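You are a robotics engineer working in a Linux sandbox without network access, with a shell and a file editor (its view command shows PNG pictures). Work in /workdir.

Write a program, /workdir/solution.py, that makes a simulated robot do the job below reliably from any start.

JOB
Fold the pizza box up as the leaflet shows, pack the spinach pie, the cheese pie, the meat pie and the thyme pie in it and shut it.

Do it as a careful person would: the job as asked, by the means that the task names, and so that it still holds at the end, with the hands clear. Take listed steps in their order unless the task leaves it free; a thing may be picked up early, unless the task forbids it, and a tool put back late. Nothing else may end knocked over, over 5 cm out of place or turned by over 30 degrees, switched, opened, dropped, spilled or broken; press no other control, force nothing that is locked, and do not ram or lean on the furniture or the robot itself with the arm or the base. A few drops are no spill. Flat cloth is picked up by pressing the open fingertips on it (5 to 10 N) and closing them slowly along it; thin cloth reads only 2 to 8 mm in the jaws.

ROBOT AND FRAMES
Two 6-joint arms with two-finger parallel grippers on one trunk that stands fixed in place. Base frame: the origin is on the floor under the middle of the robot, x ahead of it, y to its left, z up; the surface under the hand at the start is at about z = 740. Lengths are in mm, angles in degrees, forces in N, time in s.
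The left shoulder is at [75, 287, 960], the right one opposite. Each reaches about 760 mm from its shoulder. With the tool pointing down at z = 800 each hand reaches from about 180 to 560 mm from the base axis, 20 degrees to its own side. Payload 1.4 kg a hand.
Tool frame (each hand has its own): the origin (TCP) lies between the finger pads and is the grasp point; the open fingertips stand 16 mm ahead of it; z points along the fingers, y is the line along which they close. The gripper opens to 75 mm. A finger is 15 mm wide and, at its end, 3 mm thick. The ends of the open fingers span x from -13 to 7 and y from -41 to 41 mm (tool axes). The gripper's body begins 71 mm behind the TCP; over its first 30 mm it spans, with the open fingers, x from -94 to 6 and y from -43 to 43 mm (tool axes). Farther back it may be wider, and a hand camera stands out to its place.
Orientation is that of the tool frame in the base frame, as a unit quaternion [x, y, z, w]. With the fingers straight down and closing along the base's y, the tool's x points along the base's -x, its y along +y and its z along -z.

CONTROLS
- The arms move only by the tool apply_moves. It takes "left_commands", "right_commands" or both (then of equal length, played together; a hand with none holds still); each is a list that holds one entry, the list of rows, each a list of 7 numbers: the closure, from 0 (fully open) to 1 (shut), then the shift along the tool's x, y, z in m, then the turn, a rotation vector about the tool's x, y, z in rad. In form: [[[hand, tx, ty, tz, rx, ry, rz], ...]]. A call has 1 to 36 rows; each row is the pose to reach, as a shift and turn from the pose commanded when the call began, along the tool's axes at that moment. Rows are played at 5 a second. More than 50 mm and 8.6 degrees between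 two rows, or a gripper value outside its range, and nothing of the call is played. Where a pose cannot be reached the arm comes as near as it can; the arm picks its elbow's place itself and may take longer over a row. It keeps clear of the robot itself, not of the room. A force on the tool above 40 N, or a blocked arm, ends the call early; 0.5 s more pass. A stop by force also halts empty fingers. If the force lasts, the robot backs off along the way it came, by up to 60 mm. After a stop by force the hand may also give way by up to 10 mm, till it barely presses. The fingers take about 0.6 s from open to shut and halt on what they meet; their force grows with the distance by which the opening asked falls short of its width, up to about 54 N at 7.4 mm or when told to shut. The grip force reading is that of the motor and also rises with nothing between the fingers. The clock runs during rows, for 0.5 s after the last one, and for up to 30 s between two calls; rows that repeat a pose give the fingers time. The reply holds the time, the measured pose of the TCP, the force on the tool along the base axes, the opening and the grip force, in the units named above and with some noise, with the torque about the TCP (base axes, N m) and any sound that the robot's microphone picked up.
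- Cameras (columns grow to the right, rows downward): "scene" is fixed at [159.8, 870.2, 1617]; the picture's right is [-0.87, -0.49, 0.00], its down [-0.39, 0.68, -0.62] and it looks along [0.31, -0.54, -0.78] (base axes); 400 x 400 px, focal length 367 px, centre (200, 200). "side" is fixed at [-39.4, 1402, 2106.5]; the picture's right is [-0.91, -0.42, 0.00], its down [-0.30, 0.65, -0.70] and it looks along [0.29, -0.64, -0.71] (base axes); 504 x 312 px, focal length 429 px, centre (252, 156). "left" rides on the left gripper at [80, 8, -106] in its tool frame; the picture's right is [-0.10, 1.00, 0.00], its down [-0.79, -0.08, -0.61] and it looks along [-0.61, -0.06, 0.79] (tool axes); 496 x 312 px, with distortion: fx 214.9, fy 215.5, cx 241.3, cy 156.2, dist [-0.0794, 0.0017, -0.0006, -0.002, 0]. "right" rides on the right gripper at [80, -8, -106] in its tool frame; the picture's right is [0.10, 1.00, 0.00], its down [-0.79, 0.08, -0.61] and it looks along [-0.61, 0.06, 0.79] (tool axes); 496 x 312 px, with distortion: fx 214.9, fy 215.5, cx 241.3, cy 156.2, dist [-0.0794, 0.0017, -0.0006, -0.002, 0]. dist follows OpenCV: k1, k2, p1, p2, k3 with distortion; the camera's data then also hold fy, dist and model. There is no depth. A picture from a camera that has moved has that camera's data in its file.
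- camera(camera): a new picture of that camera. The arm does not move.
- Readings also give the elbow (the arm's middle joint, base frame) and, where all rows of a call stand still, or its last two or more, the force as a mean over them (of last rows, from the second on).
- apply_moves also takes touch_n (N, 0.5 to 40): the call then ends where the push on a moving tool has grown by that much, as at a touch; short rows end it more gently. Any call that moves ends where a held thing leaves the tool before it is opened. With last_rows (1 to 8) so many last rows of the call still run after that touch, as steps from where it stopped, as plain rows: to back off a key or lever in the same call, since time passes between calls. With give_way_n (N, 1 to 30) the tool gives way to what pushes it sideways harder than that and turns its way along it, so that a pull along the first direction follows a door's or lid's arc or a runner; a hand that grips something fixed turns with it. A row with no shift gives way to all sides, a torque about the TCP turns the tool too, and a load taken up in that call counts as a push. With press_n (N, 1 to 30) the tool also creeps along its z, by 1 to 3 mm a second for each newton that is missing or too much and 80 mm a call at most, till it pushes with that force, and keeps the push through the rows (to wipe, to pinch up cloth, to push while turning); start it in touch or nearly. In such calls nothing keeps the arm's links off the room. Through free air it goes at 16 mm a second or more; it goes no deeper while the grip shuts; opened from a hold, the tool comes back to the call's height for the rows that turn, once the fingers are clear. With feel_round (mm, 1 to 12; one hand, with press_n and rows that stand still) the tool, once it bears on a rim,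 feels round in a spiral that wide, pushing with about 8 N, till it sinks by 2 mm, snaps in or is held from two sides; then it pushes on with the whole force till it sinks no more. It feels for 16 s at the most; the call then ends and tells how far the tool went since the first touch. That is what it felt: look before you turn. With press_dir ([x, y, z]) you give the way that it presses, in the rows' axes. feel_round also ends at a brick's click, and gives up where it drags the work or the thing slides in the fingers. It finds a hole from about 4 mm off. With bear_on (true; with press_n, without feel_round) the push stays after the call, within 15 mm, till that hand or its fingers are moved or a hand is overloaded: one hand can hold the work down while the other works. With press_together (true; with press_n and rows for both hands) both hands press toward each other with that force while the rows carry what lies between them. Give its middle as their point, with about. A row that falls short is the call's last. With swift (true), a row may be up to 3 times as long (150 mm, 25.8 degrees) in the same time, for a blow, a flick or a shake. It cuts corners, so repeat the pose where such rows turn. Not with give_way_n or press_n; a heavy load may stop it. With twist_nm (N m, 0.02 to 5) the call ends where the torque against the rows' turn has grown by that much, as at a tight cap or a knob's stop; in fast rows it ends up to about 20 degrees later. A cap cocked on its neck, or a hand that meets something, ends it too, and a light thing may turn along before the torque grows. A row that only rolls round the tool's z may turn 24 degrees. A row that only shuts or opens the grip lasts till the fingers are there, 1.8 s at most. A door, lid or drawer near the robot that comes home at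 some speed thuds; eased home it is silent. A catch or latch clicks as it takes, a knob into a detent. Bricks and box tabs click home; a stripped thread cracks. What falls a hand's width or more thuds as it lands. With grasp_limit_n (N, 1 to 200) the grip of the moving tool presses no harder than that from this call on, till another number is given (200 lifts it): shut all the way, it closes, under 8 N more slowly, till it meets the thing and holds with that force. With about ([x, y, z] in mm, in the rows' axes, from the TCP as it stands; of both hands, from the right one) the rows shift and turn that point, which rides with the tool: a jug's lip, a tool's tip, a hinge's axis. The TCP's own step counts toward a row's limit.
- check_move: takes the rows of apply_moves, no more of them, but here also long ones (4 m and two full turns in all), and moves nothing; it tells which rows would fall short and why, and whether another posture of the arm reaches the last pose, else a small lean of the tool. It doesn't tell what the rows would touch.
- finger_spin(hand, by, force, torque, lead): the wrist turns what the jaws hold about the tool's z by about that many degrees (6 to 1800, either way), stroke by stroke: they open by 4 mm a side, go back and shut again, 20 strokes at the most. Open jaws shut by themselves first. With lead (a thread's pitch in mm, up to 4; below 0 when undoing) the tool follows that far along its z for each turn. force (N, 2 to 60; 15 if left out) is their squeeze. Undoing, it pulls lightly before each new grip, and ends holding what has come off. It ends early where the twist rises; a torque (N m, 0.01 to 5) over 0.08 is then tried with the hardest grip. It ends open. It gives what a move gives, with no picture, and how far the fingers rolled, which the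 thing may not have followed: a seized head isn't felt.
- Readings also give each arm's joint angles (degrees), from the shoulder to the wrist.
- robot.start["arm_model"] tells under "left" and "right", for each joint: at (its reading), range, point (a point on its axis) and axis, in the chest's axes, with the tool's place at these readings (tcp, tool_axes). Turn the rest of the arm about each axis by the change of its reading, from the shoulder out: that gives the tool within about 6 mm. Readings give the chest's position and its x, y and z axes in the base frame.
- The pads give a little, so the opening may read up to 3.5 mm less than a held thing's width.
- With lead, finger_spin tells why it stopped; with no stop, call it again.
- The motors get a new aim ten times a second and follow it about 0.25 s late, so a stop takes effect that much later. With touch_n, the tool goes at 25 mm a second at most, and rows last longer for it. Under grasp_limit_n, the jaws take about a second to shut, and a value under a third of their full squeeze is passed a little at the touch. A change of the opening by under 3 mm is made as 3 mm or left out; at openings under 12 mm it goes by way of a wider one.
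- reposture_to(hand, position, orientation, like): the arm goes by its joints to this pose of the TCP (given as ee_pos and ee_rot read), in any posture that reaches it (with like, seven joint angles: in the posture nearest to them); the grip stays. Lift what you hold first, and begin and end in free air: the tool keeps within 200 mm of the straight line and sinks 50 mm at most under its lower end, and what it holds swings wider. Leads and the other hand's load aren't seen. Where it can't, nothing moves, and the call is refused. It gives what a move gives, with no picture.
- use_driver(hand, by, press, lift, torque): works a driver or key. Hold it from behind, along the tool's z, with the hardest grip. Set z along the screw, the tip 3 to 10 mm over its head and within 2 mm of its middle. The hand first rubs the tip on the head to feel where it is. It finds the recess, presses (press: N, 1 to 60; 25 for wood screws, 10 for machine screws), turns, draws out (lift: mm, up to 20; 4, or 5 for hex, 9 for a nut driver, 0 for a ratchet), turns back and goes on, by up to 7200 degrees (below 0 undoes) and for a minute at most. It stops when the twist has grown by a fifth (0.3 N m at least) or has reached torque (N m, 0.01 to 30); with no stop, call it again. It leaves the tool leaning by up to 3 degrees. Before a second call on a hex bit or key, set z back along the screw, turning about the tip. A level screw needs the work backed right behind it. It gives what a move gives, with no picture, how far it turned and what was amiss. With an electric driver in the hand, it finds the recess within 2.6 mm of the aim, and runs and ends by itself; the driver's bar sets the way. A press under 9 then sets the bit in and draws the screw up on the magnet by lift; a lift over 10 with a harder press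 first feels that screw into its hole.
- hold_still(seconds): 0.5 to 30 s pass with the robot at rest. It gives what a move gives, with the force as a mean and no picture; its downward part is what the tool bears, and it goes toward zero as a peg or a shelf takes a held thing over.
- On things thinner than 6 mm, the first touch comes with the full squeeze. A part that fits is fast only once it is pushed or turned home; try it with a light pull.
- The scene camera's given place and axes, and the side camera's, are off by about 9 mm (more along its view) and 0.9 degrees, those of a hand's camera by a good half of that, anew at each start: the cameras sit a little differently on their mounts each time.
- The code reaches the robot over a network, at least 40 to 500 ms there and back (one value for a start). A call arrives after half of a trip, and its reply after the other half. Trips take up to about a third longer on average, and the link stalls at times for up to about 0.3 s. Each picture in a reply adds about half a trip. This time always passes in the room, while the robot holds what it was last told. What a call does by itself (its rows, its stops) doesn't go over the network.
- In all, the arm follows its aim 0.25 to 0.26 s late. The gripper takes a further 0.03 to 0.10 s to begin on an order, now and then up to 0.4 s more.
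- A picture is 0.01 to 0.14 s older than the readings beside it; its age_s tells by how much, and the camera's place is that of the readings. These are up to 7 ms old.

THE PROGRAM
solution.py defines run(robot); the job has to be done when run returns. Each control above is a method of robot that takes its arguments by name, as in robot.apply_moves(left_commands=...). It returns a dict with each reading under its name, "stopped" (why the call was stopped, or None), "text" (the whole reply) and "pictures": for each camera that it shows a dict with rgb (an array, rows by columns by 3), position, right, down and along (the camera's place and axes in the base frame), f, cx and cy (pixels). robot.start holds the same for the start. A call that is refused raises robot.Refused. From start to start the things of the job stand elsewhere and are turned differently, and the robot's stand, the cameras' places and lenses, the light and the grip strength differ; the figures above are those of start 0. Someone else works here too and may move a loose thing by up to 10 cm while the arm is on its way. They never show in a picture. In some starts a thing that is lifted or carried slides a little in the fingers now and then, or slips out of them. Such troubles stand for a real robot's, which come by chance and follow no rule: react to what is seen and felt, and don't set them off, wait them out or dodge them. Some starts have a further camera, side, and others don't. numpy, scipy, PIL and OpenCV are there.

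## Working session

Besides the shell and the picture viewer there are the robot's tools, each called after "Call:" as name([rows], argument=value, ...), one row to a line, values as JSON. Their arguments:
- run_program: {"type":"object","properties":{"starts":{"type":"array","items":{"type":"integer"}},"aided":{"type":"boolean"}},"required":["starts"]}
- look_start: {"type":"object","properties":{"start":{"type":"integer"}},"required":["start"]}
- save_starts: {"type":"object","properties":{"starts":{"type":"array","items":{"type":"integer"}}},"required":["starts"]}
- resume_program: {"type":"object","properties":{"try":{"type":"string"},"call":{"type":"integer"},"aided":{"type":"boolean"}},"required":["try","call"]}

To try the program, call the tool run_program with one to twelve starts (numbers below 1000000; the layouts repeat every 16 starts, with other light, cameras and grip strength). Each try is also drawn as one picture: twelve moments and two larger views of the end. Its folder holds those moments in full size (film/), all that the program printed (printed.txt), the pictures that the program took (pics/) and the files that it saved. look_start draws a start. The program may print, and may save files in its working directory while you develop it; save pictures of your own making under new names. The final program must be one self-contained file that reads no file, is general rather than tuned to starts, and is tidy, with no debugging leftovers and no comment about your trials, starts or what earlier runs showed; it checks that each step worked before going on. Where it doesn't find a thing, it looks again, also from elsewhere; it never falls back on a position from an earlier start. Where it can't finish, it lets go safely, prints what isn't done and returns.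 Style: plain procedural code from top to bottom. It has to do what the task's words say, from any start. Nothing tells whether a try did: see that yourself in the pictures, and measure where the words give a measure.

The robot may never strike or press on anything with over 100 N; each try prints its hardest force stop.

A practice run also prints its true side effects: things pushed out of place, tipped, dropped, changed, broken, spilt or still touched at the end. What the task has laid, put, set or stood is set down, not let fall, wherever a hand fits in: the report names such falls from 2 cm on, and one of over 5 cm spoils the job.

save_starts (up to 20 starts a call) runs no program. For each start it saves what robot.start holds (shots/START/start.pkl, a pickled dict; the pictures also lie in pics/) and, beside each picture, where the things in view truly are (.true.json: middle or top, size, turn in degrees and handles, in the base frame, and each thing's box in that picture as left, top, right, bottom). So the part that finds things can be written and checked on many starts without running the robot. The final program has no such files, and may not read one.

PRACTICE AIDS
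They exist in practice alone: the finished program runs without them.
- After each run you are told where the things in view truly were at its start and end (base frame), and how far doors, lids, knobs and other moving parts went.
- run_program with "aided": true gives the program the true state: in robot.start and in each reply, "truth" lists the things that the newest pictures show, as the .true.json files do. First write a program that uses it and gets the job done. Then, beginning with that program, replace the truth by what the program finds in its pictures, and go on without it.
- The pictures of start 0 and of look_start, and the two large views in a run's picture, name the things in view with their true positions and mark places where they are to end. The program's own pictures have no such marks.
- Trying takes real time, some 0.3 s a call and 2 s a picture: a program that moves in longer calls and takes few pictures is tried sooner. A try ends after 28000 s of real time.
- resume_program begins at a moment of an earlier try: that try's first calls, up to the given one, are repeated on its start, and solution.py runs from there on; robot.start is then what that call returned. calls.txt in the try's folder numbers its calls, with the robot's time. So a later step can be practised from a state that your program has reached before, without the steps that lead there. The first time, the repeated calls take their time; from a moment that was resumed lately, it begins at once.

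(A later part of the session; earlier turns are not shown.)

```bash
cd /workdir && cut -c1-200 runs/043_start10/printed.txt; echo; grep -v '^  #\| ->' runs/042_start10/printed.txt | cut -c1-190 | head -40
```

```text
state /workdir/runs/042_start10/state_384.pkl
#386 shut tips [-19.6 -97.7  24.8] [-19.7 -89.1  25.1] lag [ 1.  -1.2 13.3] [0.4 0.  0.5] F [ 1.5 -0.5  6.1] op 8.6 57.7
     T: inner=110.1 front=90.0 top=70.0 ns=91.4 ffe=89.6 fs=88.3
#390 22 N tips [-19.6 -97.9  24.6] [-19.7 -89.1  24.9] lag [ 1.  -1.3 13.1] [ 0.3 -0.   0.4] F [1.3 0.5 4.6] op 8.8 24.9
     T: inner=110.0 front=90.0 top=70.1 ns=91.4 ffe=89.6 fs=88.3
   #394 None ['heard: click, click']
#394 push tips [ -25.5 -101.4    7.3] [-25.6 -92.2   7.3] lag [51.4 35.7 61.3] [ 8.  -9.8 -0.6] F [ 3.8  0.3 26.6] op 9.2 23.6
     T: front=89.7 inner=100.1 top=80.3 ns=91.3 ffe=89.6 fs=88.7
#398 12 N tips [ -27.7 -101.8   -0.3] [-27.7 -92.6  -0.4] lag [-2.  -0.3 -7.7] [-0.2  0.6 -0.3] F [ 4.2  0.1 24.2] op 9.2 12.3
     T: front=89.6 inner=99.1 ns=91.3 top=81.3 ffe=89.6 fs=88.8
   #402 stopped in row 11 (right hand): the arm was blocked; the commanded pose is now the measured one []
#402 push tips [-24.8 -99.2   3. ] [-24.8 -90.2   3.2] lag [0. 0. 0.] [0. 0. 0.] F [2.2 1.1 2.9] op 9.0 11.4
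     T: front=89.6 inner=99.1 ns=91.3 top=81.3 ffe=89.6 fs=88.8
#406 open tips [ -24.8 -116.7    3.5] [-24.7 -82.7   3.8] lag [ 0.1 -4.7  0.6] [-0.8  0.1 -0.3] F [ 1.2 -0.1  2.7] op 34.0 0.1
     T: front=89.5 inner=98.0 ns=91.3 top=81.1 ffe=89.6 fs=88.8
== kept 408 opened

state /workdir/runs/037_start10/state_303.pkl
#322 shift ('near side', 40, 1) goal [385. 120.   6.] est [387.3 121.    6.3] fs=89 ns=72 ffe=85 nfe=85 fbe=85 nbe=85 back=1 lid=-1  T: ns=72.4 nbe=84.7 fs=86.7 fbe=84.7 nfe=84.8 ffe=85.3 | 
== kept 324 shifted
#331 clamp tips [-96.1  39.1  29.9] [-94.1  39.1  29.9] lag [ 1.7 -0.9  1.9] [-0.2 -0.9  0.2] F [-0.9  0.3  0.2] op 2.0 57.7
     T: ns=90.8 fs=86.5 ffe=85.2
== kept 333 held
#344 tipped tips [-99.6  43.7  40.6] [-97.6  43.7  40.6] lag [ 0.   0.7 -1.4] [ 0.9 -0.1 -0.3] F [ 0.5 -1.1 -0.6] op 2.0 57.6
     T: ns=90.1 ffe=85.2 fs=86.5
ns=90.1 nbe=84.7 back=2.3 nfe=84.8 ffe=85.2 fbe=84.6 fs=86.5 | [386.0, 119.0, 753.0] 5.0 tilt 4
#354 under (22, -1, 0) tips [ -23.2 -204.6    4.2] [ -23.2 -204.6    4.2] lag [-2.5 -1.2 -3.1] [0.2 0.5 0.2] F [-0.2 -0.7 -0.6] op 0.0 29.8
     T: inner=1.6 ns=91.5 top=2.0 front=4.6 ffe=85.2 fs=86.5
#358 plan [ -22.  -154.6   79.7] 0 tips [ -24.4 -156.4   77.8] [ -24.4 -156.4   77.8] lag [-2.7 -8.6 -6.8] [-1.6  0.8 -0.3] F [-0.  -2.3 -1.1] op 0.0 30.6
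     T: inner=7.6 ns=91.4 top=8.7 front=46.9 ffe=85.2 fs=86.5
#362 plan [ -22.  -101.6   85.5] 56 tips [ -22.1 -143.8   54.8] [ -22.2 -101.6   91.7] lag [-0.8 -5.1  1.7] [-0.3  0.2 -0.2] F [-1.  -2.   0.5] op 56.0 0.1
     T: inner=5.6 ns=91.5 top=6.4 front=84.9 ffe=88.9 fs=85.8
#366 plan [-22.  -70.6  67.5] 56 tips [ -21.3 -110.7   38. ] [-21.5 -68.5  75. ] lag [ 4.3  4.1 20. ] [ 3.1 -0.4  0.3] F [-1.  -2.1  5. ] op 56.2 1.0
     T: top=44.8 inner=12.7 ns=91.5 front=90.5 ffe=92.2 fs=85.7
   #370 stopped in row 12 (right hand): the held thing left the tool; the commanded pose is now the measured one []
   #372 stopped in row 5 (right hand): the held thing left the tool; the commanded pose is now the measured one []
   #374 stopped in row 1 (right hand): the held thing left the tool; the commanded pose is now the measured one []
   #376 stopped in row 1 (right hand): the held thing left the tool; the commanded pose is now the measured one []
#378 plan [-22.  -73.6  10.5] 30 tips [-19.8 -98.7  24.8] [-19.8 -69.1  25.7] lag [ 1.7 -2.6 21.9] [0.5 0.1 0.2] F [-1.  -2.1  6. ] op 29.6 2.4
     T: inner=45.7 top=98.2 front=90.5 ns=91.4 ffe=90.0 fs=90.4
#382 plan [-22.  -92.6  10.5] 10 tips [-19.2 -97.8  24.6] [-19.3 -83.4  25.2] lag [ 1.4  1.4 13.3] [1.3 0.2 0.4] F [ 0.2 -1.7  5.5] op 14.4 34.5
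     T: inner=92.1 front=89.0 top=77.2 ns=91.4 ffe=89.5 fs=88.8
== kept 384 down
#386 shut tips [-19.6 -97.8  24.8] [-19.7 -89.2  25.1] lag [ 1.  -1.3 13.3] [0.4 0.  0.5] F [ 1.4 -0.6  6.1] op 8.6 57.6
     T: inner=110.1 front=90.0 top=70.0 ns=91.4 ffe=89.6 fs=88.3
#390 open tips [ -16.  -105.1   20.6] [-16.1 -71.5  22.1] lag [ 3.4  5.  -3.6] [ 0.9 -0.9 -0.2] F [0.6 0.9 1.9] op 33.6 0.2
     T: inner=82.3 front=87.8 top=69.9 ns=91.3 ffe=89.4 fs=88.3
#404 end est [388.6 122.9   6.1] fs=88 ns=78 ffe=85 nfe=87 fbe=85 nbe=85 front=51 top=53 inner=55 back=1 lid=-1  T: inner=55.2 ns=77.7 fs=87.1 top=53.1 nfe=87.4 front=50.7 ffe=85.4 nbe=84.6 
== kept 406 front
```

```bash
cd /workdir && cut -c1-170 runs/037_start12/printed.txt | head -48; echo; cut -c1-170 runs/049_start10/printed.txt | head -40
```

```text
tray 4 [ 348.2 -241.   753.2]
  #39 ns pinch tilt 45/45 ui 1 op 49.3/16 F -4,14 x0.05 true 47 -> est 20 true 22 at [433.6 150.2   7.6]
  #66 ns stand tilt 29/30 ui -21 op 2.5/22 F 1,1 x0.00 true 118 -> est 66 true 67 at [435.9 149.6   7.3]
#97 shift ('near side', 40, 1) goal [395. 230.   2.] est [396.1 230.6   1.6] ns=67  T: ns=66.9 fs=0.8 | [388.0, 225.0, 742.0] 2.0 tilt 0
  #120 fs pinch tilt 45/45 ui -1 op 47.6/16 F -2,13 x-0.02 true 49 -> est 20 true 23 at [394.5 229.2   1.5]
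  #151 fs stand tilt 62/62 ui -31 op 2.5/54 F -1,4 x0.00 true 149 -> est 87 true 86 at [393.3 222.7   1.7]
== kept 179 walls
#198 near back ear (-1, 0) op 2.8 tips [-72.6  65.7  34.7] [-70.4  67.4  34.7] lag [-0.8  6.   1.8] [1.1 0.3 1.6] F [-1.7  3.8  5.2] op 2.8 24.3
     T: nbe=144.6 ns=91.8 ffe=-13.0 fs=86.1 fbe=-13.2
#221 far back ear (1, 0) op 2.5 tips [72.8 63.5 34.5] [70.7 64.9 34.5] lag [0.9 3.9 1.5] [ 0.4 -0.3 -0.3] F [0.8 1.4 1. ] op 2.5 24.5
     T: fbe=145.6 fs=91.6 nbe=84.7 ffe=-12.9 ns=66.9
#244 far front ear (1, 28) op 2.5 tips [ 69.9 -61.2  34.3] [ 72.  -59.8  34.3] lag [ 0.2 -0.3  1.3] [-0.  -0.   0.7] F [0.6 0.1 0.2] op 2.5 22.8
     T: ffe=145.2 fs=89.5 fbe=84.8 ns=66.9 nbe=84.7
#281 near front ear (-1, 0) op 2.5 tips [-68.4 -61.1  34.9] [-70.5 -59.7  34.9] lag [ 1.1 -0.2  1.9] [ 0.2 -0.5 -0.7] F [-0.6 -0.2  0.9] op 2.5 23.2
     T: nfe=144.9 ns=90.6 ffe=85.0 nbe=84.6 fs=86.7 fbe=84.7
#301 ears est [391.4 225.1   1.9] fs=88 ns=68 ffe=85 nfe=85 fbe=85 nbe=85  T: ffe=85.0 nfe=84.9 fs=86.7 ns=67.1 fbe=84.7 nbe=84.6 | [385.0, 222.0, 742.0] 3.0 tilt 0
== kept 303 ears
  #324 top pinch tilt 46/45 ui 11 op 40.9/14 F 1,11 x0.00 true 8#335 top est [393.3 234.    3.3] fs=88 ns=68 ffe=85 nfe=85 fbe=85 nbe=85 top=9 inner=2  T: ffe=85.2 nfe=84
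#356 shift ('near side', 40, 1) goal [385. 120.   6.] est [388.4 122.4   6.5] fs=86 ns=67 ffe=85 nfe=85 fbe=85 nbe=85 front=1 top=10 inner=2  T: ns=67.1 nbe=84.4 fs=83.1 
== kept 358 shifted
#367 clamp tips [-97.6  37.6  29.5] [-95.4  37.6  29.4] lag [18.2 -5.5 31.5] [ 0.8 -4.7 -0.1] F [-0.8  0.7 23.8] op 2.2 53.8
     T: ns=90.9 fs=83.1 inner=18.8
== kept 369 held
#386 plan [-22.  -93.5  79.9] 36 trim [0.1 1.5 0.1] tips [ -22.9 -119.8   58.6] [-22.8 -92.9  81.5] lag [ 0.2 -2.4  6.1] [ 0.6  0.1 -0.1] F [-0.2 -1.   3. ] op 35.3 0.1
     T: top=6.8 inner=29.6 ns=90.9 front=87.7 fs=83.0
#390 plan [-22.  -82.6  73.7] 36 trim [ 0.6  1.2 -0.9] tips [ -23.2 -110.2   53.3] [-22.9 -83.4  76.2] lag [ 0.7 -3.2 12.2] [ 1.2  0.4 -0.2] F [ 0.5 -3.2  3.3] op 35.3 0.
     T: top=12.9 inner=39.2 ns=90.9 front=90.5 fs=83.0
#394 plan [-22.  -76.9  65. ] 36 trim [ 1.1  1.8 -2.4] tips [ -23.  -103.6   42.4] [-22.8 -76.6  65.6] lag [ 2.7  2.3 20.5] [ 3.3  0.1 -0.1] F [-1.3 -2.8  6.6] op 35.6 0.
     T: top=32.3 inner=45.1 ns=90.9 front=90.6 fs=83.0
#398 plan [-22.  -74.9  55. ] 36 trim [ 1.6  1.6 -2.8] tips [ -22.7 -103.6   34.1] [-22.6 -74.8  54.9] lag [ 6.   8.5 30.2] [ 5.3 -0.6  0.1] F [-0.8 -2.4  7.7] op 35.6 1.
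     T: top=49.9 inner=50.2 front=90.5 ns=90.9 fs=83.3
#402 plan [-22.  -75.7  49.2] 31 trim [ 2.   1.6 -2.7] tips [ -22.6 -103.5   34. ] [-22.4 -75.9  48.5] lag [ 5.8  6.8 29.7] [ 4.6 -0.1 -0.1] F [ 0.7 -3.2  9.1] op 31.1 2.
     T: top=50.7 inner=66.9 front=90.5 ns=90.9 fs=84.5
   #406 stopped in row 3 (right hand): the held thing left the tool; the commanded pose is now the measured one []
#406 plan [-22.  -77.7  44.7] 27 trim [ 2.   1.6 -2.3] tips [ -22.5 -103.5   35.6] [-22.3 -79.   44.9] lag [0. 0. 0.] [0. 0. 0.] F [ 1.  -0.2  1.1] op 26.3 5.4
     T: top=50.6 inner=82.9 front=89.9 ns=91.0 fs=85.4
   #410 stopped in row 3 (right hand): the held thing left the tool; the commanded pose is now the measured one []
#410 plan [-22. -80.  40.] 24 trim [ 2.   1.6 -2.4] tips [ -22.3 -103.7   36. ] [-22.2 -80.1  43.7] lag [0. 0. 0.] [0. 0. 0.] F [ 1.3 -0.8  1.5] op 24.9 3.9
     T: top=50.6 inner=86.3 front=89.7 ns=91.0 fs=85.6
   #414 stopped in row 2 (right hand): the held thing left the tool; the commanded pose is now the measured one []
#414 plan [-22.  -82.9  34.6] 20 trim [ 2.   1.6 -4.6] tips [ -21.8 -103.5   36.8] [-21.8 -81.5  42.2] lag [0. 0. 0.] [0. 0. 0.] F [0.5 0.3 2.2] op 22.7 2.7
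     T: top=46.6 inner=96.0 front=89.4 ns=91.0 fs=86.3
   #418 stopped in row 3 (right hand): the held thing left the tool; the commanded pose is now the measured one []
#418 plan [-22.  -87.6  29.9] 16 trim [ 2.   1.6 -4.6] tips [ -21.  -103.5   37.3] [-21.1 -86.5  39.2] lag [0. 0. 0.] [0. 0. 0.] F [-0.1 -1.   1.1] op 17.1 3.8
     T: top=48.0 inner=108.7 front=89.1 ns=91.0 fs=86.9
   #422 stopped in row 3 (right hand): the held thing left the tool; the commanded pose is now the measured one []
#422 plan [-22.  -90.6  28. ] 13 trim [ 2.   1.6 -4.6] tips [ -21.1 -102.4   37.1] [-21.1 -91.2  37.8] lag [0. 0. 0.] [0. 0. 0.] F [-0.2  0.5  0.3] op 11.2 7.2
     T: top=49.9 inner=120.9 front=90.3 ns=91.0 fs=87.4

state /workdir/runs/045_start10/state_746.pkl
#759 guard (0, 1, 62, 10) tips [   1.8 -106.2   45.8] [   1.8 -106.2   45.8] lag [-4.4 -4.6 -7.9] [-1.3  0.9  0.4] F [-0.2 -0.1  0.5] op 0.0 2.2
     T: nw=89.4 fs=88.8 ns=89.6 flap=88.0 lid=-1.4 fw=88.2
#769 lid first (28, 20) tips [  0.2 -50.5 106. ] [  0.2 -50.5 106. ] lag [0.2 0.1 3.3] [-0.7 -0.2  0.2] F [-0.2  0.6  0.5] op 0.0 43.9
     T: flap=88.0 lid=71.8 fw=88.2 nw=89.4 fs=88.8 ns=89.5 back=90.5
top=81.2 front=89.5 flap=88.0 lid=71.8 nfe=89.6 fw=88.2 nw=89.4 fs=88.8 ns=89.5 back=90.5 fbe=90.0 | [405.0, 109.0, 741.0] 3.0 tilt 0
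#775 lid 73.5 tips [  0.6 -50.9 103. ] [  0.6 -50.9 103. ] lag [ 0.7 -0.4  3.7] [-0.6 -0.3  0.3] F [0.2 1.  1.5] op 0.0 44.8
     T: flap=88.0 lid=72.9 fw=88.2 nw=89.4 fs=88.8 ns=89.5 back=90.5
== kept 777 rests
#783 before tips [   1.2 -113.2   75.6] [   1.2 -113.2   75.6] lag [ -4.6  -2.8 -13.3] [-1.6  1.5 -0.1] F [ 0.1  1.3 -1.2] op 0.0 2.3
     T: flap=88.0 lid=72.9 fw=88.2 nw=89.4 fs=88.8 ns=89.5 back=90.4
#789 poked tips [  0.4 -86.4  76.6] [  0.4 -86.4  76.6] lag [-3.1 -5.7 -8. ] [-1.5  0.6 -0.1] F [-1.8 -1.2  0.7] op 0.0 2.0
     T: flap=101.7 lid=75.7 fw=88.2 nw=89.4 fs=88.8 ns=89.5 back=88.1
#793 lid 76 tips [  0.8 -51.4  97.5] [  0.8 -51.4  97.5] lag [0.9 0.7 4.9] [-0.3 -0.4  0.3] F [0.4 0.6 0.5] op 0.0 44.5
     T: flap=101.4 lid=77.8 fw=88.2 nw=89.4 fs=88.8 ns=89.5
#797 poke down tips [ -0.6 -87.   67.8] [ -0.6 -87.   67.8] lag [-4.  -4.2 -7.9] [-1.7  1.  -0.1] F [-1.2 -0.1  0.5] op 0.0 2.4
     T: flap=101.1 lid=77.8 fw=88.2 nw=89.4 fs=88.8 ns=89.5 back=87.9
#801 lid in tips [  0.8 -53.3  86.2] [  0.8 -53.3  86.2] lag [1.  1.2 4.4] [-0.2 -0.3  0.3] F [-0.2 -0.3  0.4] op 0.0 44.9
     T: flap=100.5 lid=82.1 fw=88.2 nw=89.4 fs=88.8 ns=89.5 back=87.8
flap=92.8 lid=82.1 top=81.3 inner=97.9 front=89.5 nfe=89.6 fw=88.1 nw=89.4 fs=88.8 ns=89.5 back=87.8 | [405.0, 112.0, 741.0] 3.0 tilt 0
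#809 lid 85 tips [ -1.  -52.7  68.4] [ -1.  -52.7  68.4] lag [ 4.  -1.3  6.1] [-0.6 -0.7  0.1] F [ 0.4 -0.8  0.6] op 0.0 44.3
     T: flap=90.1 lid=88.7 fw=88.1 nw=89.4 fs=88.9 ns=89.5 back=87.5
#813 lid 88 tips [ -1.  -52.9  59.6] [ -1.  -52.9  59.6] lag [ 4.1 -0.9  5.6] [-0.7 -0.8  0.1] F [0.5 1.4 1.5] op 0.0 44.1
     T: flap=88.0 lid=91.8 fw=88.1 nw=89.4 fs=89.2 ns=89.5 back=87.6
#817 lid 90 tips [ -1.2 -53.2  54.4] [ -1.2 -53.2  54.4] lag [ 4.  -1.1  5.9] [-0.6 -0.8  0. ] F [-0.  -0.1  0.9] op 0.0 45.2
     T: flap=88.0 lid=93.5 fw=88.1 nw=89.4 fs=89.5 ns=89.5 back=87.7
#821 pressed tips [ -1.8 -51.5  50.8] [ -1.8 -51.5  50.8] lag [ 23.3 -19.5  32.8] [-5.1 -5.   0.4] F [-0.   0.8 11.8] op 0.0 44.5
     T: flap=87.9 lid=94.0 fw=88.1 nw=89.4 fs=89.6 ns=89.6 back=87.9
#825 eased tips [ -0.5 -55.5  61.4] [ -0.5 -55.5  61.4] lag [-0.3  1.8 -4.1] [0.6 0.6 0.2] F [-0.2  0.1 -0.8] op 0.0 44.7
     T: flap=87.9 lid=91.8 fw=88.1 nw=89.4 fs=89.6 ns=89.6 back=87.6
#829 left tips [  0.1 -56.  133. ] [  0.1 -56.  133. ] lag [ 0.1  1.4 -4.4] [0.4 0.3 0.3] F [ 0.   0.1 -0.5] op 0.0 44.9
     T: flap=87.9 lid=91.8 fw=88.1 nw=89.4 fs=89.6 ns=89.6 back=87.6
```

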